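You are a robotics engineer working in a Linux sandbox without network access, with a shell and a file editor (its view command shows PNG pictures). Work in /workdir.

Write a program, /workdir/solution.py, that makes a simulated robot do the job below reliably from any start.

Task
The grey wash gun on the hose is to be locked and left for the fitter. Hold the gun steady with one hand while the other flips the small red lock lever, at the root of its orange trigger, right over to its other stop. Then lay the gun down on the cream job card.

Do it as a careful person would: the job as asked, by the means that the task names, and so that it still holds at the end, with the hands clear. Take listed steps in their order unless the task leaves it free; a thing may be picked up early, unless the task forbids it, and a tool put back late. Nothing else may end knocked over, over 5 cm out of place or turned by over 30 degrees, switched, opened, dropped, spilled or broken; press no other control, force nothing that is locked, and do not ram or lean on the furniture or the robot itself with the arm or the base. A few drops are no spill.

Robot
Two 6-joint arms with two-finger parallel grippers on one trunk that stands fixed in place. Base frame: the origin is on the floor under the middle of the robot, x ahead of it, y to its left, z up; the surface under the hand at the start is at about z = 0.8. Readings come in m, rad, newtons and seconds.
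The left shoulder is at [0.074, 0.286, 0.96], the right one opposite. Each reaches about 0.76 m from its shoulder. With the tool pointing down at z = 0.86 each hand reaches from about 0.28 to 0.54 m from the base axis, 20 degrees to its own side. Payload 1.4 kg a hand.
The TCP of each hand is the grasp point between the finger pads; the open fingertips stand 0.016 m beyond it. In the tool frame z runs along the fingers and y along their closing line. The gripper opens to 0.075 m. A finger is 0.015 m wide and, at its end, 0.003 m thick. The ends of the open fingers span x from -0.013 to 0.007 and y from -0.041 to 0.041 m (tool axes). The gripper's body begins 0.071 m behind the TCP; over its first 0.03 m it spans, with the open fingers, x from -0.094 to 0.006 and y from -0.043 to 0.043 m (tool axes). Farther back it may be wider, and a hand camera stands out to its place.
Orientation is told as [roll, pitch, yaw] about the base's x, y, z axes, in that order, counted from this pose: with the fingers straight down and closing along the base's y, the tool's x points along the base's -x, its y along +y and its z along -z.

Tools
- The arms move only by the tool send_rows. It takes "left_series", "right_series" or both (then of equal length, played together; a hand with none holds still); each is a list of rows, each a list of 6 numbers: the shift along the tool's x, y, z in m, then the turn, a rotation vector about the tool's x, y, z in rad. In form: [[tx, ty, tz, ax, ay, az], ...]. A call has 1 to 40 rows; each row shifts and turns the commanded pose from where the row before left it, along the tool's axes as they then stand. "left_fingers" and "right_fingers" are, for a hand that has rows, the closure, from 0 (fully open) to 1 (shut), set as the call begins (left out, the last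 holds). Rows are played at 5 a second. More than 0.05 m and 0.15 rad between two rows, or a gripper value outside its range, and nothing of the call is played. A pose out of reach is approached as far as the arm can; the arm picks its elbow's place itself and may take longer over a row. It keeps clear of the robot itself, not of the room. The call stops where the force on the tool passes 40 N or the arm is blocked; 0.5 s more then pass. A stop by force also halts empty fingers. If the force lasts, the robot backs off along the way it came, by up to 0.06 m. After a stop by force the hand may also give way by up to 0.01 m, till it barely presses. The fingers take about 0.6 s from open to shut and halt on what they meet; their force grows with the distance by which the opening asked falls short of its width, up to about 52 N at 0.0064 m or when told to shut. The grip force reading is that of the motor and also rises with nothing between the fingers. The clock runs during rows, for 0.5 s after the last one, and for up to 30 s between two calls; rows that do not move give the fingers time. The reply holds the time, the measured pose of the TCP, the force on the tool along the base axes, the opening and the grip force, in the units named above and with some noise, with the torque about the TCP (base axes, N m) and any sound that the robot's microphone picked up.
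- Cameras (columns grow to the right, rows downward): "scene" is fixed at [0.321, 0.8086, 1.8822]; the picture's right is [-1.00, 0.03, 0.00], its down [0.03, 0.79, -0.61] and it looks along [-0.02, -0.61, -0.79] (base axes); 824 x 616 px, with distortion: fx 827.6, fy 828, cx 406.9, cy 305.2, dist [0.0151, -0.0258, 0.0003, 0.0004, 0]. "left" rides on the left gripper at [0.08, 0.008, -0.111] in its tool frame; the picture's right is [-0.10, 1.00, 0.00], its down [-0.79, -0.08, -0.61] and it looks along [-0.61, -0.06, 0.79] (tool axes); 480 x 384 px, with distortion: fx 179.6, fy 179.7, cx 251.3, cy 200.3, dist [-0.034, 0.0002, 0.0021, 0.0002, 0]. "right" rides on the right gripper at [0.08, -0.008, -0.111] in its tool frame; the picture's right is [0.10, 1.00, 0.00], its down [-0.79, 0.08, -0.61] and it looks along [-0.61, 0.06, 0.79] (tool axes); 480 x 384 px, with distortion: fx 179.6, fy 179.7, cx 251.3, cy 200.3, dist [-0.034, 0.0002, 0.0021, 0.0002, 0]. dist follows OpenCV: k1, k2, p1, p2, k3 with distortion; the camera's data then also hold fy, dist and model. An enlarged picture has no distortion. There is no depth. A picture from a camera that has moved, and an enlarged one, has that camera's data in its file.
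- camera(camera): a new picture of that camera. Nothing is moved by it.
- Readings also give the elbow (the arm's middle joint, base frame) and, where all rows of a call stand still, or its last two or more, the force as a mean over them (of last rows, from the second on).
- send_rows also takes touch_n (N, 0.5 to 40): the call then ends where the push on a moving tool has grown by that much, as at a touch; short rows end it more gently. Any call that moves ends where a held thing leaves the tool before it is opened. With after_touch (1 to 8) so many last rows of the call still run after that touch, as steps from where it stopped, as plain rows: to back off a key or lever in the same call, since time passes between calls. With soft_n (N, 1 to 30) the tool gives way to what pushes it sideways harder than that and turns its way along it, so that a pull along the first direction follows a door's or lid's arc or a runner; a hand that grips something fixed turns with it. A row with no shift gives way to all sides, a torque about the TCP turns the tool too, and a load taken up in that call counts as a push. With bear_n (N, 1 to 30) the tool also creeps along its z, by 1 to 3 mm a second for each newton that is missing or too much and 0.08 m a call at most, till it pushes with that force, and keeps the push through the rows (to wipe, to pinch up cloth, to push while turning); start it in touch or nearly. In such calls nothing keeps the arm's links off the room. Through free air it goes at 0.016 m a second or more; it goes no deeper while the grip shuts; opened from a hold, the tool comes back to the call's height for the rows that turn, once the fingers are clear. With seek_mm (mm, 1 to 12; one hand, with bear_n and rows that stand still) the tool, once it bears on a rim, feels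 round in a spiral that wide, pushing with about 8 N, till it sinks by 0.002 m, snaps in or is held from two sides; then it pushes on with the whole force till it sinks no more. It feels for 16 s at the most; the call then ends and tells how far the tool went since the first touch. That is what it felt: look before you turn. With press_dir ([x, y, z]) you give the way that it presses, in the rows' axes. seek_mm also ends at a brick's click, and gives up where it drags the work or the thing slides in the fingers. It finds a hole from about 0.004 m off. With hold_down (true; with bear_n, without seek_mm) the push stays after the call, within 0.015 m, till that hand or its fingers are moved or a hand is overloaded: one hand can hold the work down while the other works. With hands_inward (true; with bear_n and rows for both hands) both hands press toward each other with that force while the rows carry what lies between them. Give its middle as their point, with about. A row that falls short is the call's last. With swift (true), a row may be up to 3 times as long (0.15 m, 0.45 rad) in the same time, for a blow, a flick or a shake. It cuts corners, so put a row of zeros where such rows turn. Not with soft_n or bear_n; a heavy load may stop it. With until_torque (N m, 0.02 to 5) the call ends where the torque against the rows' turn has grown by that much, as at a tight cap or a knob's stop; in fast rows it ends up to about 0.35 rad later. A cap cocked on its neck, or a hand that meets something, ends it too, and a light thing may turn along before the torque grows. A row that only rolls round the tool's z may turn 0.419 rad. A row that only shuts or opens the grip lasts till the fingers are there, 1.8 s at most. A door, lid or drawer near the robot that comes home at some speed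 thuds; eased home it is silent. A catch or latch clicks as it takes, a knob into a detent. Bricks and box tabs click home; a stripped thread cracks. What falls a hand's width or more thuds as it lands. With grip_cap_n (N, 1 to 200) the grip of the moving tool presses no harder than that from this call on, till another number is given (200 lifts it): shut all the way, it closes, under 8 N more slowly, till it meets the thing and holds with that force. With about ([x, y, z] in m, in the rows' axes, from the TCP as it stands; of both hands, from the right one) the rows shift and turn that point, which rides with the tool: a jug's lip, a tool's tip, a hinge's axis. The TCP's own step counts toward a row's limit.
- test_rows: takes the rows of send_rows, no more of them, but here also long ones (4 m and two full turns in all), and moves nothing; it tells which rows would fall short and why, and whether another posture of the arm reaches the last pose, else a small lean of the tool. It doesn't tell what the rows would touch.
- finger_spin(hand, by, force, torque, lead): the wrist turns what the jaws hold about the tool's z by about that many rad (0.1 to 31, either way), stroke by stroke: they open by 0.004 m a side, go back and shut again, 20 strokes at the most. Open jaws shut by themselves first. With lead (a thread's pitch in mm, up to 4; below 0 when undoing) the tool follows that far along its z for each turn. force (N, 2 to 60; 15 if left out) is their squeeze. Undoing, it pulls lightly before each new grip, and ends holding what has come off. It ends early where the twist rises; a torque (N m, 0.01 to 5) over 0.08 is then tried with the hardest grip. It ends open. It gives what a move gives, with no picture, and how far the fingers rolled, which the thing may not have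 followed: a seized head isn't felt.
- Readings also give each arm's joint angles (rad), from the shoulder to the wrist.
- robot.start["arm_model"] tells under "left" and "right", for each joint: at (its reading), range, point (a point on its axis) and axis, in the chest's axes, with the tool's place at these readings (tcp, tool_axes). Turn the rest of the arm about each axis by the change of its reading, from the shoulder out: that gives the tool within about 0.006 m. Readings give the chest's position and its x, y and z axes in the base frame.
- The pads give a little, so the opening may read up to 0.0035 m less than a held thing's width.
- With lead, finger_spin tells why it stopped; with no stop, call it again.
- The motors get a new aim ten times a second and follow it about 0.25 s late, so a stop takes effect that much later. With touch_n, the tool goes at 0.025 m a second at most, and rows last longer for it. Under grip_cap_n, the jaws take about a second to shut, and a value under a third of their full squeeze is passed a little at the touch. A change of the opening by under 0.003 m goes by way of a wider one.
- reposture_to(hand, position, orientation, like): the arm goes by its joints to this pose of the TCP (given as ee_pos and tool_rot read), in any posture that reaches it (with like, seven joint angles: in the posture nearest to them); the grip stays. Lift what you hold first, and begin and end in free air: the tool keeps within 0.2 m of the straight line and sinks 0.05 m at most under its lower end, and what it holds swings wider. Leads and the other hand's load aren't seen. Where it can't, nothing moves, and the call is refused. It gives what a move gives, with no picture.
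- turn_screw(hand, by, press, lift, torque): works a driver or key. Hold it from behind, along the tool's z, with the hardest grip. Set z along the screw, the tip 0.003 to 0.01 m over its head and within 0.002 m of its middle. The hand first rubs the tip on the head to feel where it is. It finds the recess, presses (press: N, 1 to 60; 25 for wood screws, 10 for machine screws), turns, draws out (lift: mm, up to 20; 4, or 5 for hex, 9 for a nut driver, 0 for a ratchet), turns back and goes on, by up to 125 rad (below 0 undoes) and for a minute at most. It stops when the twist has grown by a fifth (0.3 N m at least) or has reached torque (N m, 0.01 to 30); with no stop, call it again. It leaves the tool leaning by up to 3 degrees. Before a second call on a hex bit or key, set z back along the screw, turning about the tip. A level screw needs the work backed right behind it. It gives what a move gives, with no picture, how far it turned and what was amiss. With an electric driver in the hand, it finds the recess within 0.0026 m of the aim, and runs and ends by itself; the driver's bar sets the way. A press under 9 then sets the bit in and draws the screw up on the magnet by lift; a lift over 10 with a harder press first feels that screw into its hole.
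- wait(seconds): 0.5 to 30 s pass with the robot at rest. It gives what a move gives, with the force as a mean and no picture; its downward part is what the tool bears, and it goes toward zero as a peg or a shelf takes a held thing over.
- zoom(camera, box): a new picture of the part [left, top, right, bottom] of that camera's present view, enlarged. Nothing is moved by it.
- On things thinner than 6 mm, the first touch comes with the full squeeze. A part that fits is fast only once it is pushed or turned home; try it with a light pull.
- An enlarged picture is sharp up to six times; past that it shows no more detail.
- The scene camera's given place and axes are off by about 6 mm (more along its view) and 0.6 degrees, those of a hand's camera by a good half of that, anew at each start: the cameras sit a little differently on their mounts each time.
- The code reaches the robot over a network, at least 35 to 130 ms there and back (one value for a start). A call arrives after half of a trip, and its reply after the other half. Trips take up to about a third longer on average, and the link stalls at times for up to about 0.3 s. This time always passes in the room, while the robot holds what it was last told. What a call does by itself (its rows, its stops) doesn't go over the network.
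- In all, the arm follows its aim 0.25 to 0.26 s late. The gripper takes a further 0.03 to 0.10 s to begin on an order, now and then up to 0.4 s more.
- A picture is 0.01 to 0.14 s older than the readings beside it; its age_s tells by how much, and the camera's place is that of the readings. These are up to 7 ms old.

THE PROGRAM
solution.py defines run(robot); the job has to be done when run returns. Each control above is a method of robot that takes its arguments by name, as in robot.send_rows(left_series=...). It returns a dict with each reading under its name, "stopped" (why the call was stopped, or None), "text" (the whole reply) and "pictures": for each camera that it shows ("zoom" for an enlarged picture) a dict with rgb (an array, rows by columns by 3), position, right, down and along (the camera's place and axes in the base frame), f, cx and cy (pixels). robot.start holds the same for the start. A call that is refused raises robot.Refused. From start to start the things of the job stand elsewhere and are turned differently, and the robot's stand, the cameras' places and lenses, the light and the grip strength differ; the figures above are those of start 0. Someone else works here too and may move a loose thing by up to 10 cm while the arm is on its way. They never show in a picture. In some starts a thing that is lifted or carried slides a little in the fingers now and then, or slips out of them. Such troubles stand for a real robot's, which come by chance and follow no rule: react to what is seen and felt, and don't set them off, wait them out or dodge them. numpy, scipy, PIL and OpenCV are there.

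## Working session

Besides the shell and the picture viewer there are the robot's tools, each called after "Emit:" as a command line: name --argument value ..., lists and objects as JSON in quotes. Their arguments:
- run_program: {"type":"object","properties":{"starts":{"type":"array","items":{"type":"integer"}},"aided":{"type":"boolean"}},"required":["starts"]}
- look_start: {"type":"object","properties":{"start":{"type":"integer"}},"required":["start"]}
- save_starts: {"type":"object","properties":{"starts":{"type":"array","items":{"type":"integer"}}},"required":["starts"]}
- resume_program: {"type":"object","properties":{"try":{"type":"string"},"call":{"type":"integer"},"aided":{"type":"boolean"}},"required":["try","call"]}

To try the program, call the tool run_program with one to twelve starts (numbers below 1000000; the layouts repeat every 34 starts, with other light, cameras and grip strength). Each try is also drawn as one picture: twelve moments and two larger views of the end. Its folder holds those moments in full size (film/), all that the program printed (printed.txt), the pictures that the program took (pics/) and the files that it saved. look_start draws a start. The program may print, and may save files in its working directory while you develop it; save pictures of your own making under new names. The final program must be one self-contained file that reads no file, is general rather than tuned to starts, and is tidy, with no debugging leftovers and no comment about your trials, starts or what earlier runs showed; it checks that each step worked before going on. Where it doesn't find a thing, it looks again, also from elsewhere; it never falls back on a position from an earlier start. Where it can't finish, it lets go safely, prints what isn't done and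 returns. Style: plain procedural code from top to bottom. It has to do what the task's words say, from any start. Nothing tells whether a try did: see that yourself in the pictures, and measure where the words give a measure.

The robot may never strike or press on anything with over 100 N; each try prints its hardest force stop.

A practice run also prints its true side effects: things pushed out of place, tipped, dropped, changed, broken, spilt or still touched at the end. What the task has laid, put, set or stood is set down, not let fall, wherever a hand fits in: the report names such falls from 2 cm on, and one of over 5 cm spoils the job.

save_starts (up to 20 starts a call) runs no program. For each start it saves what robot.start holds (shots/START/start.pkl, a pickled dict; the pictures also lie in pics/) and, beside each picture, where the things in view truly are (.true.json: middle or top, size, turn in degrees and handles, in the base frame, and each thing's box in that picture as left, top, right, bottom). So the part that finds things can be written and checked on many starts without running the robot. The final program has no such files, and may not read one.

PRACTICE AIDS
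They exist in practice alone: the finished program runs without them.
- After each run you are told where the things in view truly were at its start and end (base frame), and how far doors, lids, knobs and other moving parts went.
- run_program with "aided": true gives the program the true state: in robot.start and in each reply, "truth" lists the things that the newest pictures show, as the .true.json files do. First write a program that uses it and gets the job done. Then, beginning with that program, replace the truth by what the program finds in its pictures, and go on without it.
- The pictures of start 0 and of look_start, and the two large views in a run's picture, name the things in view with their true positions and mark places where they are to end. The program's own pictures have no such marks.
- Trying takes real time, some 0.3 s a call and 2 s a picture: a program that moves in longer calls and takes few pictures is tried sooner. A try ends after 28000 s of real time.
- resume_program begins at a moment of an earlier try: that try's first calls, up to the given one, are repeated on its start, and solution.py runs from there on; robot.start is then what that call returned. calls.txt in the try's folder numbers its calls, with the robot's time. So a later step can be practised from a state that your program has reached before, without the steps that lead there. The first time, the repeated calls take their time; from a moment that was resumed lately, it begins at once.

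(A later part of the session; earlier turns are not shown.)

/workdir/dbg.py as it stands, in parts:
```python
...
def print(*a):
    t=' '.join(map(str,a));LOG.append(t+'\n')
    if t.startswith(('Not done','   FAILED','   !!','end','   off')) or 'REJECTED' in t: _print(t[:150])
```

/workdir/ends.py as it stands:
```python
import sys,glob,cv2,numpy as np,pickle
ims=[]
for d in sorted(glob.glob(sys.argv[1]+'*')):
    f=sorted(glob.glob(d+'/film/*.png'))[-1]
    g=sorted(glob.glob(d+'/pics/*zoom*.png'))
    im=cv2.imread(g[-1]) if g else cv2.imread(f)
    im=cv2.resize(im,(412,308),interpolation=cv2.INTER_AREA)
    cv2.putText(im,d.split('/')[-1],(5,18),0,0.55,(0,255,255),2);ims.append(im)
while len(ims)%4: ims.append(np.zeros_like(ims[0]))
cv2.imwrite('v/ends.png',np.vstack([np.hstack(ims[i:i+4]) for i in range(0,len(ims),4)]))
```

Emit:
run_program --starts '[228,229,230,231,232,233,234,235,236,237]'

```text
start 228: the program ran to its end; ended at 107 s after 110 calls; force stops 0; side effects: none; picture: runs/021_start228/film.png
truly, at the start (base frame, m): wash gun middle [0.559, -0.128, 0.811], turned -120.0 degrees; trigger lock middle [0.505, -0.129, 0.812], turned to 0.0 degrees (shut 0.0, open 30.0); job card middle [0.525, 0.271, 0.8], turned -17.0 degrees; wash gun trigger middle [0.536, -0.136, 0.812], turned to -0.0 degrees (shut 0.0, open 14.0); sponge middle [0.42, -0.49, 0.816]; spray bottle middle [0.45, -0.63, 0.935], turned -70.0 degrees
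truly, at the end (base frame, m): wash gun middle [0.535, 0.258, 0.812], turned -169.0 degrees; trigger lock middle [0.491, 0.282, 0.812], turned to 30.0 degrees (shut 0.0, open 30.0); job card middle [0.525, 0.271, 0.8], turned -17.0 degrees; wash gun trigger middle [0.511, 0.26, 0.812], turned to -0.0 degrees (shut 0.0, open 14.0); sponge middle [0.42, -0.49, 0.816]; spray bottle middle [0.45, -0.63, 0.935], turned -70.0 degrees
truly, parts that move: trigger lock turns from 0 (shut) to 30 (open) degrees: 0 at the start, 0 to 30 on the way, 30 at the end; wash gun trigger turns from 0 (shut) to 14 (open) degrees: -0 at the start, -0 to -0 on the way, -0 at the end

start 229: the program ran to its end; ended at 117 s after 122 calls; force stops 0; side effects: none; picture: runs/021_start229/film.png
truly, at the start (base frame, m): wash gun middle [0.509, -0.178, 0.811], turned -120.0 degrees; trigger lock middle [0.455, -0.179, 0.812], turned to 0.0 degrees (shut 0.0, open 30.0); job card middle [0.46, 0.202, 0.8], turned -124.0 degrees; wash gun trigger middle [0.486, -0.186, 0.812], turned to -0.0 degrees (shut 0.0, open 14.0); sponge middle [0.37, -0.54, 0.816]
truly, at the end (base frame, m): wash gun middle [0.479, 0.192, 0.812], turned -124.0 degrees; trigger lock middle [0.43, 0.203, 0.812], turned to 30.0 degrees (shut 0.0, open 30.0); job card middle [0.46, 0.201, 0.8], turned -125.0 degrees; wash gun trigger middle [0.455, 0.187, 0.812], turned to -0.0 degrees (shut 0.0, open 14.0); sponge middle [0.37, -0.54, 0.816]; spray bottle middle [0.4, -0.68, 0.935], turned -70.0 degrees
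truly, parts that move: trigger lock turns from 0 (shut) to 30 (open) degrees: 0 at the start, 0 to 30 on the way, 30 at the end; wash gun trigger turns from 0 (shut) to 14 (open) degrees: -0 at the start, -0 to -0 on the way, -0 at the end

start 230: the program ran to its end; ended at 118 s after 129 calls; force stops 0; side effects: none; picture: runs/021_start230/film.png
truly, at the start (base frame, m): wash gun middle [0.509, -0.128, 0.811], turned -120.0 degrees; trigger lock middle [0.455, -0.129, 0.812], turned to 0.0 degrees (shut 0.0, open 30.0); job card middle [0.5, 0.153, 0.8], turned -92.0 degrees; wash gun trigger middle [0.486, -0.136, 0.812], turned to -0.0 degrees (shut 0.0, open 14.0); sponge middle [0.37, -0.49, 0.816]; spray bottle trigger middle [0.387, -0.596, 1.025], turned to -0.0 degrees (shut 0.0, open 20.0)
truly, at the end (base frame, m): wash gun middle [0.507, 0.138, 0.812], turned -146.0 degrees; trigger lock middle [0.464, 0.164, 0.812], turned to 30.0 degrees (shut 0.0, open 30.0); job card middle [0.5, 0.151, 0.8], turned -92.0 degrees; wash gun trigger middle [0.483, 0.141, 0.812], turned to -0.0 degrees (shut 0.0, open 14.0); sponge middle [0.37, -0.49, 0.816]; spray bottle trigger middle [0.387, -0.596, 1.025], turned to -0.0 degrees (shut 0.0, open 20.0); spray bottle middle [0.4, -0.63, 0.935], turned -70.0 degrees
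truly, parts that move: trigger lock turns from 0 (shut) to 30 (open) degrees: 0 at the start, 0 to 30 on the way, 30 at the end; wash gun trigger turns from 0 (shut) to 14 (open) degrees: -0 at the start, -0 to -0 on the way, -0 at the end; spray bottle trigger turns from 0 (shut) to 20 (open) degrees: -0 at the start, -0 to -0 on the way, -0 at the end

start 231: the program ran to its end; ended at 107 s after 110 calls; force stops 0; side effects: none; picture: runs/021_start231/film.png
truly, at the start (base frame, m): wash gun middle [0.459, -0.128, 0.811], turned -120.0 degrees; trigger lock middle [0.405, -0.128, 0.812], turned to 0.0 degrees (shut 0.0, open 30.0); job card middle [0.323, 0.288, 0.8], turned -117.0 degrees; wash gun trigger middle [0.436, -0.136, 0.812], turned to -0.0 degrees (shut 0.0, open 14.0); sponge middle [0.32, -0.49, 0.816]
truly, at the end (base frame, m): wash gun middle [0.342, 0.278, 0.812], turned -116.0 degrees; trigger lock middle [0.292, 0.278, 0.812], turned to 30.0 degrees (shut 0.0, open 30.0); job card middle [0.324, 0.286, 0.8], turned -116.0 degrees; wash gun trigger middle [0.32, 0.268, 0.812], turned to -0.0 degrees (shut 0.0, open 14.0); sponge middle [0.32, -0.49, 0.816]; spray bottle middle [0.35, -0.63, 0.935], turned -70.0 degrees; pin rack middle [0.665, 0.37, 0.812], turned -90.0 degrees
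truly, parts that move: trigger lock turns from 0 (shut) to 30 (open) degrees: 0 at the start, 0 to 30 on the way, 30 at the end; wash gun trigger turns from 0 (shut) to 14 (open) degrees: -0 at the start, -0 to -0 on the way, -0 at the end

start 232: the program ran to its end; ended at 81 s after 89 calls; force stops 0; side effects: none; picture: runs/021_start232/film.png
truly, at the start (base frame, m): wash gun middle [0.459, -0.078, 0.811], turned -120.0 degrees; trigger lock middle [0.405, -0.078, 0.812], turned to 0.0 degrees (shut 0.0, open 30.0); job card middle [0.459, 0.203, 0.8], turned -142.0 degrees; wash gun trigger middle [0.436, -0.086, 0.812], turned to -0.0 degrees (shut 0.0, open 14.0); sponge middle [0.32, -0.44, 0.816]; spray bottle middle [0.35, -0.58, 0.935], turned -70.0 degrees
truly, at the end (base frame, m): wash gun middle [0.472, 0.192, 0.812], turned -144.0 degrees; trigger lock middle [0.427, 0.215, 0.812], turned to 30.0 degrees (shut 0.0, open 30.0); job card middle [0.459, 0.203, 0.8], turned -142.0 degrees; wash gun trigger middle [0.448, 0.194, 0.812], turned to -0.0 degrees (shut 0.0, open 14.0); sponge middle [0.32, -0.44, 0.816]; spray bottle middle [0.35, -0.58, 0.935], turned -70.0 degrees
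truly, parts that move: trigger lock turns from 0 (shut) to 30 (open) degrees: 0 at the start, 0 to 30 on the way, 30 at the end; wash gun trigger turns from 0 (shut) to 14 (open) degrees: -0 at the start, -0 to -0 on the way, -0 at the end

start 233: the program ran to its end; ended at 128 s after 142 calls; force stops 0; side effects: none; picture: runs/021_start233/film.png
truly, at the start (base frame, m): wash gun middle [0.459, -0.178, 0.811], turned -120.0 degrees; trigger lock middle [0.405, -0.178, 0.812], turned to 0.0 degrees (shut 0.0, open 30.0); job card middle [0.468, 0.017, 0.8], turned 81.0 degrees; wash gun trigger middle [0.436, -0.186, 0.812], turned to -0.0 degrees (shut 0.0, open 14.0); sponge middle [0.32, -0.54, 0.816]; spray bottle middle [0.35, -0.68, 0.935], turned -70.0 degrees
truly, at the end (base frame, m): wash gun middle [0.482, 0.005, 0.812], turned -144.0 degrees; trigger lock middle [0.438, 0.028, 0.812], turned to 30.0 degrees (shut 0.0, open 30.0); job card middle [0.468, 0.015, 0.8], turned 81.0 degrees; wash gun trigger middle [0.458, 0.007, 0.812], turned to -0.0 degrees (shut 0.0, open 14.0); sponge middle [0.32, -0.54, 0.816]; spray bottle middle [0.35, -0.68, 0.935], turned -70.0 degrees; pin rack middle [0.665, 0.32, 0.812], turned -90.0 degrees
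truly, parts that move: trigger lock turns from 0 (shut) to 30 (open) degrees: 0 at the start, 0 to 30 on the way, 30 at the end; wash gun trigger turns from 0 (shut) to 14 (open) degrees: -0 at the start, -0 to -0 on the way, -0 at the end

start 234: the program ran to its end; ended at 110 s after 111 calls; force stops 0; side effects: none; picture: runs/021_start234/film.png
truly, at the start (base frame, m): wash gun middle [0.459, -0.128, 0.811], turned -120.0 degrees; trigger lock middle [0.405, -0.128, 0.812], turned to 0.0 degrees (shut 0.0, open 30.0); job card middle [0.36, 0.339, 0.8], turned -44.0 degrees; wash gun trigger middle [0.436, -0.136, 0.812], turned to -0.0 degrees (shut 0.0, open 14.0); sponge middle [0.32, -0.49, 0.816]; spray bottle middle [0.35, -0.63, 0.935], turned -70.0 degrees
truly, at the end (base frame, m): wash gun middle [0.373, 0.323, 0.812], turned -145.0 degrees; trigger lock middle [0.323, 0.33, 0.812], turned to 30.0 degrees (shut 0.0, open 30.0); job card middle [0.362, 0.337, 0.8], turned -43.0 degrees; wash gun trigger middle [0.35, 0.317, 0.812], turned to -0.0 degrees (shut 0.0, open 14.0); sponge middle [0.32, -0.49, 0.816]; spray bottle middle [0.35, -0.63, 0.935], turned -70.0 degrees; pin rack middle [0.665, 0.37, 0.812], turned -90.0 degrees
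truly, parts that move: trigger lock turns from 0 (shut) to 30 (open) degrees: 0 at the start, 0 to 30 on the way, 30 at the end; wash gun trigger turns from 0 (shut) to 14 (open) degrees: -0 at the start, -0 to -0 on the way, -0 at the end

start 235: the program ran to its end; ended at 97 s after 102 calls; force stops 0; side effects: none; picture: runs/021_start235/film.png
truly, at the start (base frame, m): wash gun middle [0.509, -0.178, 0.811], turned -120.0 degrees; trigger lock middle [0.455, -0.179, 0.812], turned to 0.0 degrees (shut 0.0, open 30.0); job card middle [0.395, 0.025, 0.8], turned 89.0 degrees; wash gun trigger middle [0.486, -0.186, 0.812], turned to -0.0 degrees (shut 0.0, open 14.0); sponge middle [0.37, -0.54, 0.816]
truly, at the end (base frame, m): wash gun middle [0.416, 0.014, 0.812], turned -126.0 degrees; trigger lock middle [0.366, 0.015, 0.812], turned to 30.0 degrees (shut 0.0, open 30.0); job card middle [0.395, 0.023, 0.8], turned 89.0 degrees; wash gun trigger middle [0.394, 0.005, 0.812], turned to -0.0 degrees (shut 0.0, open 14.0); sponge middle [0.37, -0.54, 0.816]; spray bottle trigger middle [0.387, -0.646, 1.025], turned to -0.0 degrees (shut 0.0, open 20.0); spray bottle middle [0.4, -0.68, 0.935], turned -70.0 degrees
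truly, parts that move: trigger lock turns from 0 (shut) to 30 (open) degrees: 0 at the start, 0 to 30 on the way, 30 at the end; wash gun trigger turns from 0 (shut) to 14 (open) degrees: -0 at the start, -0 to -0 on the way, -0 at the end; spray bottle trigger turns from 0 (shut) to 20 (open) degrees: -0 at the start, -0 to -0 on the way, -0 at the end

start 236: the program ran to its end; ended at 109 s after 113 calls; force stops 0; side effects: none; picture: runs/021_start236/film.png
truly, at the start (base frame, m): wash gun middle [0.509, -0.128, 0.811], turned -120.0 degrees; trigger lock middle [0.455, -0.129, 0.812], turned to 0.0 degrees (shut 0.0, open 30.0); job card middle [0.384, 0.081, 0.8], turned 146.0 degrees; wash gun trigger middle [0.486, -0.136, 0.812], turned to -0.0 degrees (shut 0.0, open 14.0); sponge middle [0.37, -0.49, 0.816]; spray bottle middle [0.4, -0.63, 0.935], turned -70.0 degrees
truly, at the end (base frame, m): wash gun middle [0.403, 0.069, 0.812], turned -122.0 degrees; trigger lock middle [0.353, 0.067, 0.812], turned to 30.0 degrees (shut 0.0, open 30.0); job card middle [0.386, 0.076, 0.8], turned 145.0 degrees; wash gun trigger middle [0.381, 0.058, 0.812], turned to -0.0 degrees (shut 0.0, open 14.0); sponge middle [0.37, -0.49, 0.816]; spray bottle middle [0.4, -0.63, 0.935], turned -70.0 degrees
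truly, parts that move: trigger lock turns from 0 (shut) to 30 (open) degrees: 0 at the start, 0 to 30 on the way, 30 at the end; wash gun trigger turns from 0 (shut) to 14 (open) degrees: -0 at the start, -0 to -0 on the way, -0 at the end

start 237: the program ran to its end; ended at 125 s after 131 calls; force stops 0; side effects: none; picture: runs/021_start237/film.png
truly, at the start (base frame, m): wash gun middle [0.509, -0.078, 0.811], turned -120.0 degrees; trigger lock middle [0.455, -0.079, 0.812], turned to 0.0 degrees (shut 0.0, open 30.0); job card middle [0.461, 0.164, 0.8], turned -167.0 degrees; wash gun trigger middle [0.486, -0.086, 0.812], turned to -0.0 degrees (shut 0.0, open 14.0); sponge middle [0.37, -0.44, 0.816]
truly, at the end (base frame, m): wash gun middle [0.475, 0.153, 0.812], turned -154.0 degrees; trigger lock middle [0.428, 0.169, 0.812], turned to 30.0 degrees (shut 0.0, open 30.0); job card middle [0.455, 0.158, 0.8], turned -169.0 degrees; wash gun trigger middle [0.451, 0.151, 0.812], turned to -0.0 degrees (shut 0.0, open 14.0); sponge middle [0.37, -0.44, 0.816]
truly, parts that move: trigger lock turns from 0 (shut) to 30 (open) degrees: 0 at the start, 0 to 30 on the way, 30 at the end; wash gun trigger turns from 0 (shut) to 14 (open) degrees: -0 at the start, -0 to -0 on the way, -0 at the end
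```

```bash
cd /workdir && for d in runs/019_* runs/020_* runs/021_*; do echo "$d printed=[$(cat $d/printed.txt)] whole views: $(ls $d/pics | grep png | grep -v zoom | sed 's/.png//' | tr '\n' ' ')"; done
```

```text
runs/019_start204 printed=[] whole views: 000_left 000_right 000_scene 003_scene 005_scene 009_scene 046_scene 120_scene 127_right 
runs/019_start205 printed=[] whole views: 000_left 000_right 000_scene 003_scene 005_scene 010_scene 044_scene 106_scene 107_left 149_scene 
runs/019_start206 printed=[] whole views: 000_left 000_right 000_scene 003_scene 005_scene 010_scene 044_scene 128_scene 
runs/019_start207 printed=[] whole views: 000_left 000_right 000_scene 003_scene 005_scene 009_scene 044_scene 138_scene 
runs/019_start208 printed=[] whole views: 000_left 000_right 000_scene 003_scene 005_scene 010_scene 049_scene 050_left 139_scene 
runs/019_start209 printed=[] whole views: 000_left 000_right 000_scene 003_scene 005_scene 009_scene 039_scene 116_scene 
runs/019_start210 printed=[] whole views: 000_left 000_right 000_scene 003_scene 005_scene 009_scene 046_scene 141_scene 
runs/019_start211 printed=[] whole views: 000_left 000_right 000_scene 003_scene 005_scene 010_scene 053_scene 134_scene 
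runs/019_start212 printed=[] whole views: 000_left 000_right 000_scene 003_scene 005_scene 009_scene 050_scene 135_scene 
runs/019_start213 printed=[] whole views: 000_left 000_right 000_scene 003_scene 005_scene 010_scene 042_scene 127_scene 
runs/019_start214 printed=[] whole views: 000_left 000_right 000_scene 003_scene 005_scene 009_scene 047_scene 132_scene 
runs/019_start215 printed=[] whole views: 000_left 000_right 000_scene 003_scene 005_scene 009_scene 043_scene 132_scene 
runs/020_start216 printed=[] whole views: 000_left 000_right 000_scene 003_scene 005_scene 009_scene 097_scene 102_scene 138_scene 
runs/020_start217 printed=[] whole views: 000_left 000_right 000_scene 003_scene 005_scene 009_scene 042_scene 121_scene 
runs/020_start218 printed=[] whole views: 000_left 000_right 000_scene 003_scene 005_scene 009_scene 098_scene 099_left 
runs/020_start219 printed=[] whole views: 000_left 000_right 000_scene 003_scene 005_scene 009_scene 048_scene 137_scene 
runs/020_start220 printed=[] whole views: 000_left 000_right 000_scene 003_scene 005_scene 009_scene 049_scene 135_scene 
runs/020_start221 printed=[] whole views: 000_left 000_right 000_scene 003_scene 005_scene 009_scene 091_scene 
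runs/020_start222 printed=[] whole views: 000_left 000_right 000_scene 003_scene 005_scene 009_scene 095_scene 
runs/020_start223 printed=[] whole views: 000_left 000_right 000_scene 003_scene 005_scene 009_scene 043_scene 129_scene 
runs/020_start224 printed=[] whole views: 000_left 000_right 000_scene 003_scene 005_scene 009_scene 010_left 047_scene 048_left 118_scene 
runs/020_start225 printed=[] whole views: 000_left 000_right 000_scene 003_scene 005_scene 009_scene 032_scene 122_scene 
runs/020_start226 printed=[] whole views: 000_left 000_right 000_scene 003_scene 005_scene 009_scene 048_scene 121_scene 
runs/020_start227 printed=[] whole views: 000_left 000_right 000_scene 003_scene 005_scene 009_scene 043_scene 117_scene 154_scene 
runs/021_start228 printed=[] whole views: 000_left 000_right 000_scene 003_scene 005_scene 009_scene 044_scene 122_scene 
runs/021_start229 printed=[] whole views: 000_left 000_right 000_scene 003_scene 005_scene 009_scene 046_scene 135_scene 
runs/021_start230 printed=[] whole views: 000_left 000_right 000_scene 003_scene 005_scene 009_scene 048_scene 143_scene 
runs/021_start231 printed=[] whole views: 000_left 000_right 000_scene 003_scene 005_scene 009_scene 043_scene 121_scene 
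runs/021_start232 printed=[] whole views: 000_left 000_right 000_scene 003_scene 005_scene 009_scene 097_scene 
runs/021_start233 printed=[] whole views: 000_left 000_right 000_scene 003_scene 005_scene 009_scene 043_scene 111_scene 116_scene 157_scene 
runs/021_start234 printed=[] whole views: 000_left 000_right 000_scene 003_scene 005_scene 009_scene 046_scene 123_scene 
runs/021_start235 printed=[] whole views: 000_left 000_right 000_scene 003_scene 005_scene 009_scene 041_scene 112_scene 
runs/021_start236 printed=[] whole views: 000_left 000_right 000_scene 003_scene 005_scene 009_scene 041_scene 125_scene 
runs/021_start237 printed=[] whole views: 000_left 000_right 000_scene 003_scene 005_scene 009_scene 105_scene 110_scene 146_scene 
```

```bash
cd /workdir && cat > regrip.py <<'E'
import glob,cv2,numpy as np,os,json
cases=[('019_start205',106),('020_start216',97),('020_start225',32),('020_start227',117),('021_start233',111),('021_start237',105)]
rows=[]
for d,n in cases:
    fs=sorted(f for f in glob.glob(f'runs/{d}/pics/*.png') if int(os.path.basename(f)[:3])<=n+1)
    ims=[]
    for f in fs[-6:]:
        im=cv2.resize(cv2.imread(f),(300,232),interpolation=cv2.INTER_AREA)
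        cv2.putText(im,d[9:]+' '+os.path.basename(f)[:-4],(5,18),0,0.55,(0,255,255),2);ims.append(im)
    rows.append(np.hstack(ims))
cv2.imwrite('v/regrip.png',np.vstack(rows))
E
python3 regrip.py; for x in "019_start205 80 100" "020_start216 72 92" "020_start225 14 34" "020_start227 92 110" "021_start233 86 106" "021_start237 80 100"; do set -- $x; echo $1; sed -n "$2,$3p" runs/$1/calls.txt | awk '{printf "%s:%s:%s ", $1,$2,substr($4,1,4)}'; echo; done; python3 ends.py runs/021_; cp v/ends.png v/ends21.png; python3 ends.py runs/020_
```

```text
019_start205
80:76.6:send 81:78.8:send 82:78.8:test 83:78.9:zoom 84:89.1:send 85:89.2:zoom 86:90.7:send 87:90.8:zoom 88:91.0:test 89:91.9:send 90:93.2:send 91:93.3:test 92:96.0:send 93:96.1:came 94:96.2:came 95:96.3:zoom 96:97.7:test 97:97.8:test 98:97.8:test 99:100.1:send 100:100.2:zoom 
020_start216
72:69.9:zoom 73:70.3:zoom 74:70.9:test 75:73.9:send 76:74.2:zoom 77:74.4:zoom 78:75.0:zoom 79:77.0:send 80:78.0:send 81:80.4:send 82:82.6:send 83:85.6:send 84:85.7:came 85:85.8:zoom 86:87.2:zoom 87:87.8:zoom 88:88.7:test 89:88.8:came 90:89.0:zoom 91:90.4:test 92:90.5:test 
020_start225
14:11.4:send 15:11.5:zoom 16:13.8:send 17:13.8:zoom 18:15.3:send 19:15.4:zoom 20:16.9:send 21:16.9:zoom 22:18.8:send 23:18.8:zoom 24:20.9:send 25:20.9:zoom 26:22.1:send 27:23.9:send 28:26.8:send 29:26.9:came 30:27.0:zoom 31:28.8:test 32:28.9:test 33:28.9:test 34:31.5:send 
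020_start227
92:83.5:zoom 93:85.8:send 94:85.8:zoom 95:87.1:send 96:87.2:zoom 97:87.4:test 98:91.5:send 99:93.2:send 100:94.6:send 101:94.6:test 102:96.8:send 103:96.8:came 104:96.9:zoom 105:98.4:test 106:98.4:test 107:98.4:test 108:100.2:send 109:100.2:zoom 110:102.2:send 
021_start233
86:77.4:zoom 87:77.6:test 88:81.0:send 89:81.0:zoom 90:81.2:zoom 91:81.7:zoom 92:83.9:send 93:85.0:send 94:86.4:send 95:88.0:send 96:90.0:send 97:92.8:send 98:92.8:came 99:92.9:zoom 100:94.3:zoom 101:94.6:zoom 102:94.9:test 103:95.0:came 104:95.1:zoom 105:96.3:test 106:96.4:test 
021_start237
80:76.2:zoom 81:76.6:test 82:77.7:send 83:77.8:zoom 84:78.0:zoom 85:78.5:zoom 86:80.9:send 87:81.9:send 88:83.8:send 89:85.6:send 90:88.0:send 91:88.1:came 92:88.3:zoom 93:89.9:zoom 94:90.2:zoom 95:91.2:test 96:91.3:came 97:91.5:zoom 98:93.1:test 99:93.2:test 100:93.3:test 
```

View /workdir/v/regrip.png

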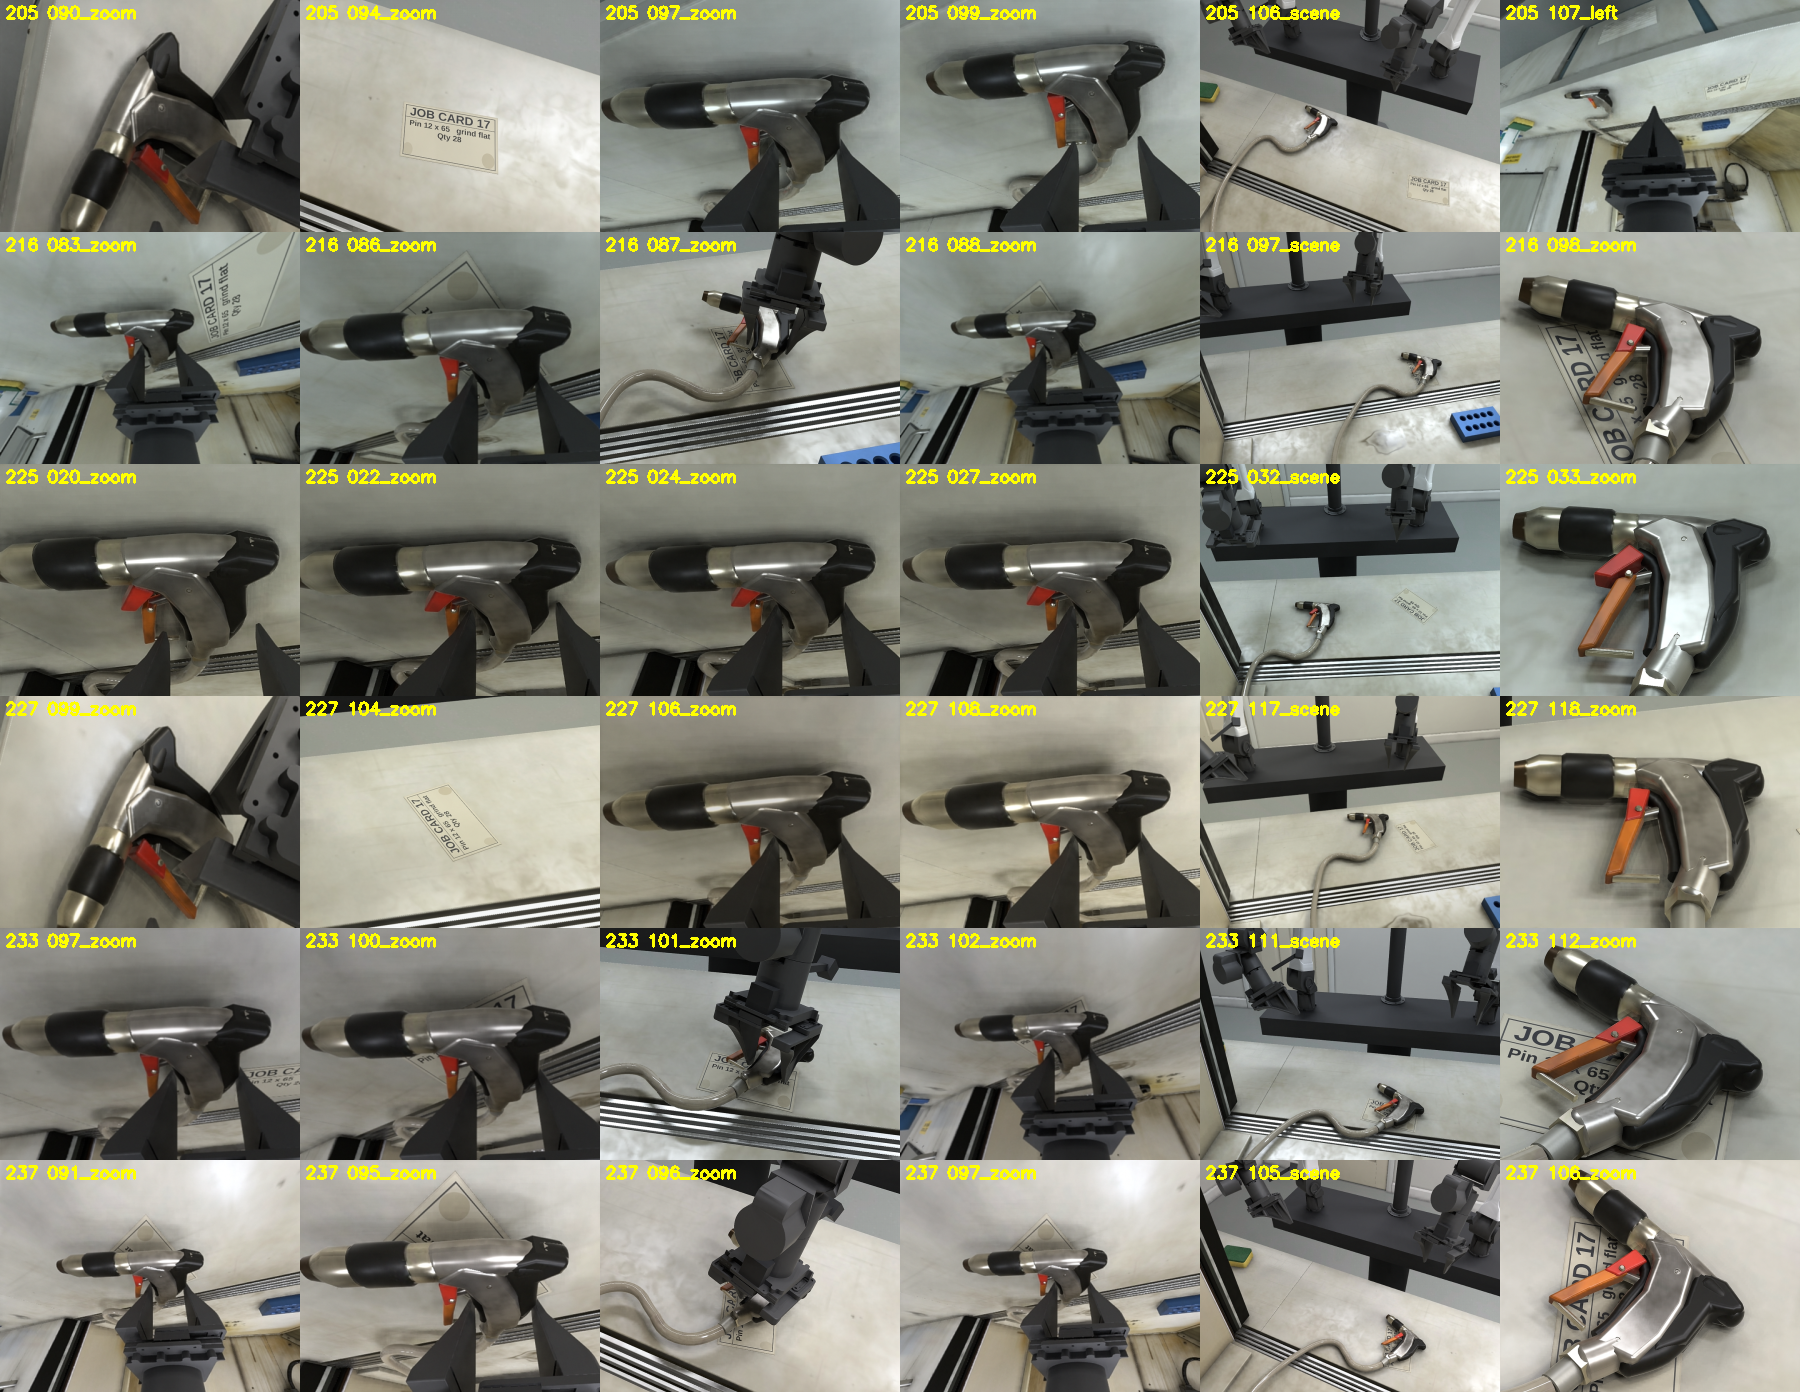

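View /workdir/v/ends21.png

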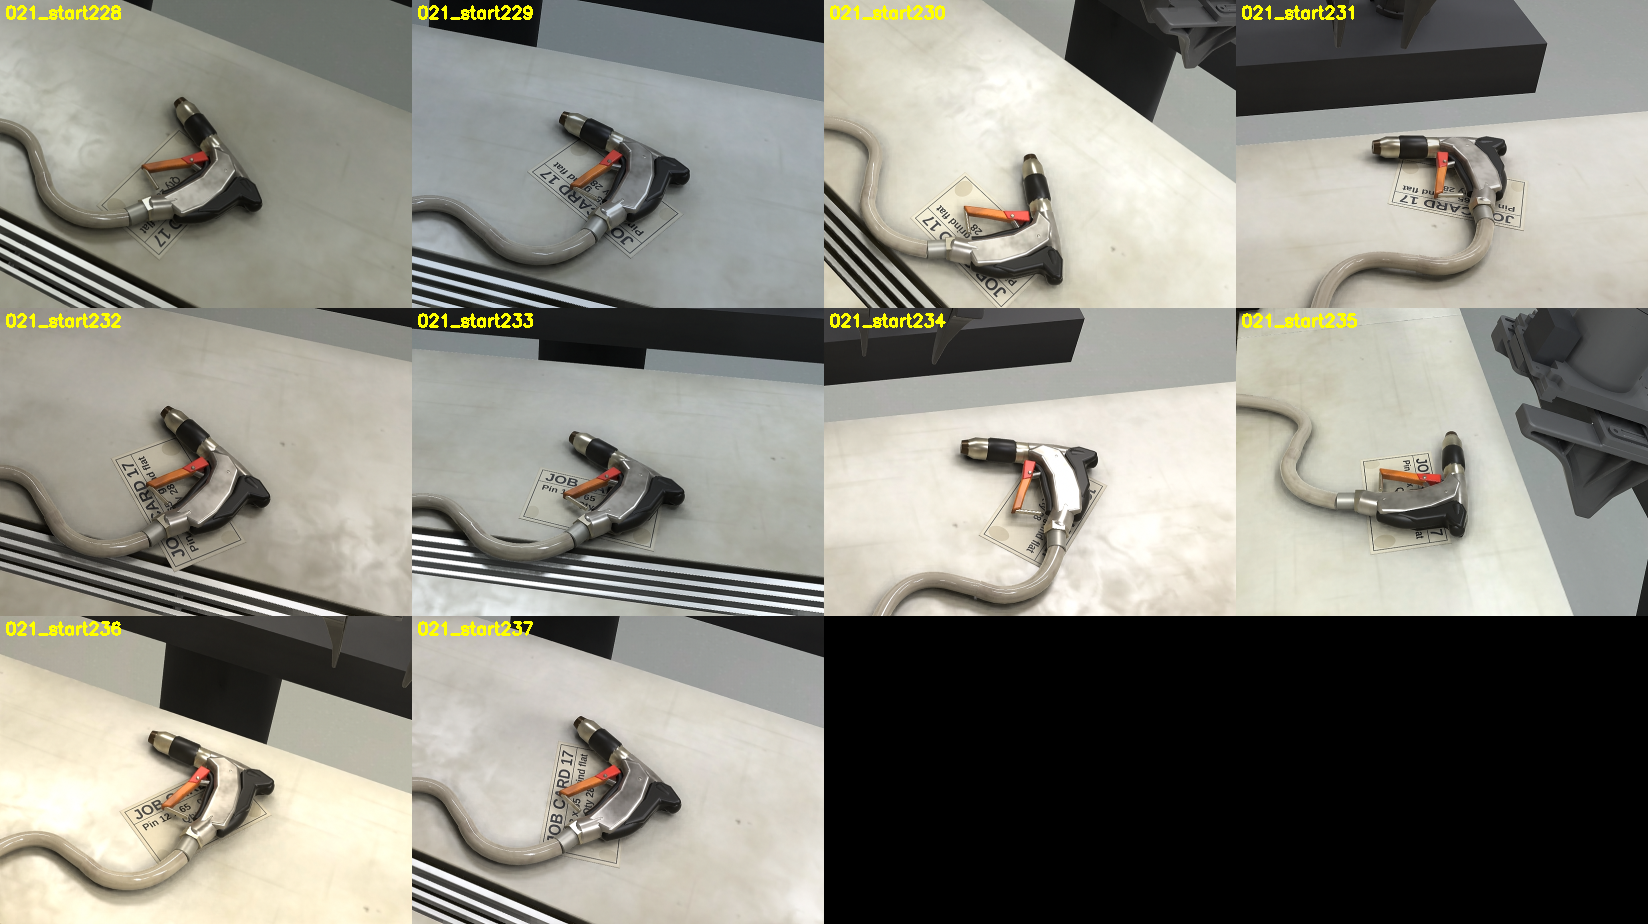

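View /workdir/v/ends.png

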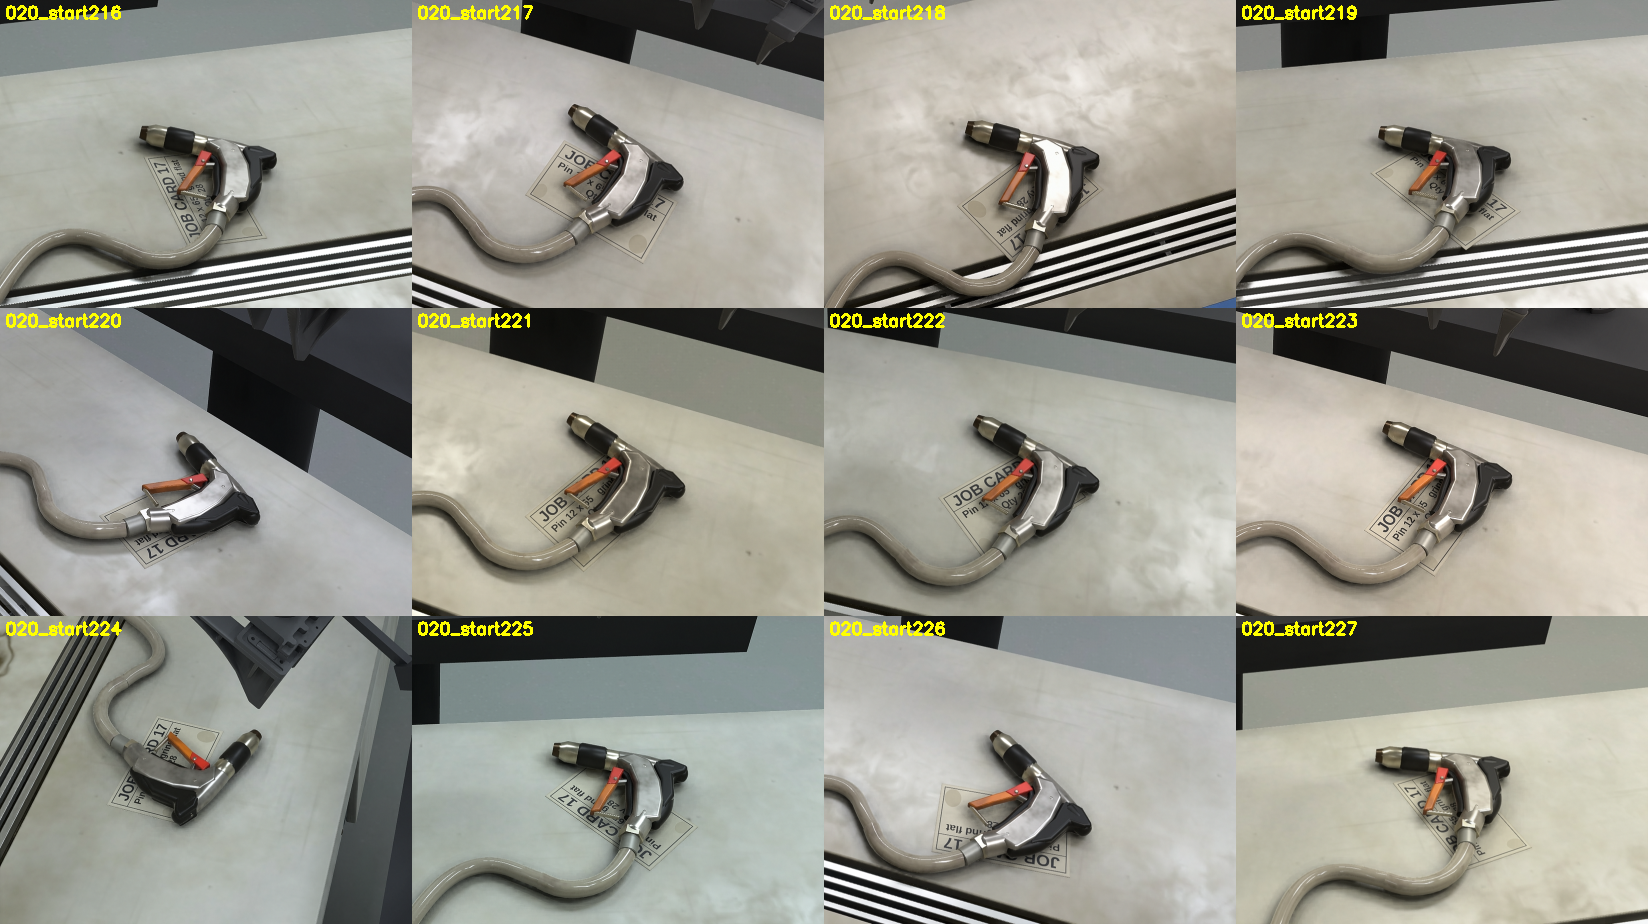

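```bash
cd /workdir && cat > seq.py <<'E'
import glob,sys
for d in sorted(sum([glob.glob('runs/'+p+'*') for p in sys.argv[1:]],[])):
    L=[l.split() for l in open(d+'/calls.txt')]
    s=''.join({'send_rows':'S','zoom':'z','test_rows':'t','camera':' C'}[l[3]] for l in L)
    print(d[-3:],s[9:])
E
python3 seq.py 019_ 020_ 021_
```

```text
204 S CzttttSzSzSzSzSzSzSzSzSztSzSSSSS CztttSzSzSzSzSzSzSzttSzSzSzSzSzSzSzSzSzSzSStzSzSztSzzztSzzzSSSSS Czzzzzz C
205 S CzttttSzSzSzSzSzSzSzSztSzSSSSS CztttSzSzSzSzSzSzttSzSzSzSzSzSzSzSzSzSzSzSStzSzSztSStS C CztttSzSzSzSzSzSzzSzSztSzzztSzzzSSSSS Czzz
206 S CzttttSzSzSzSzSzSzSzSztSzSSSSS CztttSzSzSzSzSzSzSzSztSzSSSSzttSzSzSzSzSzSzSzSzSzSStzSzSztSzzztSzzzSSSSS Czzz
207 S CzttttSzSzSzSzSzSzSzSztSzSSSSS CztttSzSzSzSzSzSzSzSztSzSSSSzttSzSzSzSzSzSzSzSzSzSzSzSStzSzSztSzzztSzzztSzzzSSSSSS Czzz
208 S CzttttSzSzSzSzSzSzSzSzSzSztSzSSSSS C CztttSzSzSzSzSzSzSzSzSztSzSSSSzttSzSzSzSzSzSzSzSzSzSzSzSStzSzSztSzzztSzzzSSSSS Czzz
209 S CztttSzSzSzSzSzSzSzSztSSSS CztttSzSzSzSzSzSzSzttSzSzSzSzSzSzSzSzSzSzSzSStzSzSztSzzztSzzzSSSSS Czzz
210 S CzttttSzSzSzSzSzSzSzSztSzSSSSSSS CztttSzSzSzSzSzSzSztSzSSSzttSzSzSzSzSzSzSzSzSzSzSzSzSzStzSzSztSzzztSzzztSzzzSSSSSS Czzz
211 S CzttttSzSzSzSzSzSzSzSzSzSzSzSztSzSSSSS CztttSzSzSzSzSzSzSztSzSSSSzttSzSzSzSzSzSzSzSzSzSStzSzSztSzzztSzzzSSSSS Czzz
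212 S CzttttSzSzSzSzSzSzSzSzSzSzSztSzSSSSS CztttSzSzSzSzSzSzSztSzSSSzttSzSzSzSzSzSzSzSzSzSzSzSStzSzSztSzzztSzzzSSSSS Czzz
213 S CzttttSzSzSzSzSzSzSztSzSSSSS CztttSzSzSzSzSzSzttSzSzSzSzSzSzSzSzSzSzSzSStzSzSztSzzztSzzztSzzztSzzzSSSSS Czzz
214 S CzttttSzSzSzSzSzSzSzSzSztSzSSSSSS CztttSzSzSzSzSzSzSztSzSSSzttSzSzSzSzSzSzSzSzSzSStzSzSztSzzztSzzztSzzzSSSSS Czzz
215 S CzttttSzSzSzSzSzSzSzSztSzSSSSS CztttSzSzSzSzSzSzSzSztSzSSSSzttSzSzSzSzSzSzSzSzSzSzSzStzzSzSztSzzztSzzzSSSSSS Czzz
216 S CztttSzSzSzSzSzSzSzSztSzSSSzttSzSzSzSzSzSzSzSzSzSzSzSStzSzSztSzzztSzzzSSSSS Czzzt CztttSzSzSzSzSzzzSzSztSzzzSSSSS Czzz
217 S CzttttSzSzSzSzSzSzSztSzSSSSS CztttSzSzSzSzSzSzSzttSzSzSzSzSzSzSzSzSzSzSzSzSStzSzSztSzzztSzzzSSSSS Czzz
218 S CztttSzSzSzSzSzSzSzSzSztSzSSSSzttSzSzSzSzSzSzSzSzSzSzSStzSzSztSzzztSzzzSSSSS C Czzz
219 S CzttttSzSzSzSzSzSzSzSzSzSztSzSSSSS CztttSzSzSzSzSzSzSzSzSztSzSSSSzttSzSzSzSzSzSzSzSzSzSzSStzzSzSztSzzztSzzzSSSSS Czzz
220 S CzttttSzSzSzSzSzSzSzSzSzSztSzSSSSS CztttSzSzSzSzSzSzSztSzSSSSzttSzSzSzSzSzSzSzSzSzSzSzSStzSzSztSzzztSzzzSSSSS Czzz
221 S CztttSzSzSzSzSzSzSztSzSSSSzttSzSzSzSzSzSzSzSzSzSStzSzSztSzzztSzzzSSSSS Czzz
222 S CztttSzSzSzSzSzSzSzSzSztSzSSSSzttSzSzSzSzSzSzSzSzSzSStzSzSztSzzztSzzzSSSSS Czzz
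223 S CzttttSzSzSzSzSzSzSzSztSzSSSSS CztttSzSzSzSzSzSzSzSzSzSzttSzSzSzSzSzSzSzSzSzSzSStzSzSztSzzztSzzztSzzzSSSS Czzz
224 S C CzttttSzSzSzSzSzSzSzSzSztSzSSSSS C CztttSzSzSzSzSzSzttSzSzSzSzSzSzSzSzSzSStzSzSztSzzztSzzzSSSSS Czzz
225 S CztttSzSzSzSzSzSzSSS CztttSzSzSzSzSzSzSzSzSztSzSSSSzttSzSzSzSzSzSzSzSzSzSzSzSStzSzSztSzzztSzzzSSSSS Czzz
226 S CzttttSzSzSzSzSzSzSzSzSzSztSzSSSSS CztttSzSzSzSzSzSzttSzSzSzSzSzSzSzSzSzSzSStzSzSztSzzztSzzzSSSSS Czzz
227 S CzttttSzSzSzSzSzSzSzSztSzSSSSS CztttSzSzSzSzSzSzSztSzSSSzttSzSzSzSzSzSzSzSzSzSzSzSStzSzSztSSStS CztttSzSzSzSzSzSzzzSzSztSzzzSSSSS Czzz
228 S CzttttSzSzSzSzSzSzSzSztSzSSSSS CztttSzttSzSzSzSzSzSzSzttSzSzSzSzSzSzSzSzSzSzSStzSzSztSzzztSzzzSSSSS Czzz
229 S CzttttSzSzSzSzSzSzSzSzSztSzSSSSS CztttSzSzSzSzSzSzSztSzSSSSzttSzSzSzSzSzSzSzSzSzSzSStzSzSztSzzztSzzztSzzzSSSSSS Czzz
230 S CzttttSzSzSzSzSzSzSzSzSzSztSzSSSSS CztttSzSzSzSzSzSzSzSztSzSSSSSzttSzSzSzSzSzSzSzSzSzSzSzSStzSzSztSzzztSzzztSzzzSSSSSS Czzz
231 S CzttttSzSzSzSzSzSzSzSztSzSSSSS CztttSzSzSzSzSzSzSzttSzSzSzSzSzSzSzSzSzSzSStzSzSztSzzztSzzztSzzzSSSS Czzz
232 S CztttSzSzSzSzSzSzSztSzSSSzttSzSzSzSzSzSzSzSzSzSzSzStzSzSztSzzztSzzztSzzzSSSSS Czzz
233 S CzttttSzSzSzSzSzSzSzSztSzSSSSS CztttSzSzSzSzSzSzSzttSzSzSzSzSzSzSzSzSzSStzzSzSztSzzzSSSSSS Czzzt CztttSzSzSzSzSzSzSzzzSzSztSzzzSSSSSS Czzz
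234 S CzttttSzSzSzSzSzSzSzSzSztSzSSSSS CztttSzSzSzSzSzSzSzSzttSzSzSzSzSzSzSzSzSzSzSzStzSzSztSzzztSzzzSSSSS Czzz
235 S CzttttSzSzSzSzSzSzSztSzSSSSS CztttSzSzSzSzSzSzSzSzttSzSzSzSzSzSzSzSzSzSzSStzzSzSztSzzzSSSSS Czzz
236 S CzttttSzSzSzSzSzSzSztSzSSSSS CztttSzSzSzSzSzSzSzSztSzSSSzttSzSzSzSzSzSzSzSzSzSStzzSzSztSzzztSzzzSSSSSS Czzz
237 S CztttSzSzSzSzSzSzSzSzSztSzSSSSSzttSzSzSzSzSzSzSzSzSzSzSStzSzSztSzzztSzzztSzzzSSSSS Czzzt CztttSzSzSzSzSzzzSzSztSzzzSSSSSS Czzz
```

```bash
cd /workdir && sed -i "s/^cases=.*/cases=[('019_start209',39),('019_start210',46)]/" regrip.py && python3 regrip.py && for x in "019_start209 24 38" "019_start210 30 42" "020_start223 106 116" "021_start231 100 110"; do set -- $x; echo $1; sed -n "$2,$3p" runs/$1/calls.txt | awk '{printf "%s:%s:%s ", $1,$2,substr($4,1,4)}'; echo; done
```

```text
019_start209
24:22.6:send 25:22.7:zoom 26:24.9:send 27:25.0:zoom 28:26.7:send 29:26.8:zoom 30:27.0:test 31:29.4:send 32:30.2:send 33:31.6:send 34:34.4:send 35:34.5:came 36:34.7:zoom 37:36.6:test 38:36.7:test 
019_start210
30:24.4:zoom 31:24.7:test 32:27.7:send 33:27.8:zoom 34:30.4:send 35:31.6:send 36:32.8:send 37:34.8:send 38:36.5:send 39:37.7:send 40:40.5:send 41:40.6:came 42:40.7:zoom 
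020_start223
106:98.3:zoom 107:98.6:zoom 108:99.0:zoom 109:101.2:send 110:103.0:send 111:105.0:send 112:106.8:send 113:106.9:came 114:107.3:zoom 115:108.9:zoom 116:109.2:zoom 
021_start231
100:95.7:zoom 101:96.0:zoom 102:96.6:zoom 103:98.8:send 104:101.1:send 105:103.1:send 106:105.3:send 107:105.4:came 108:105.6:zoom 109:106.9:zoom 110:107.2:zoom 
```

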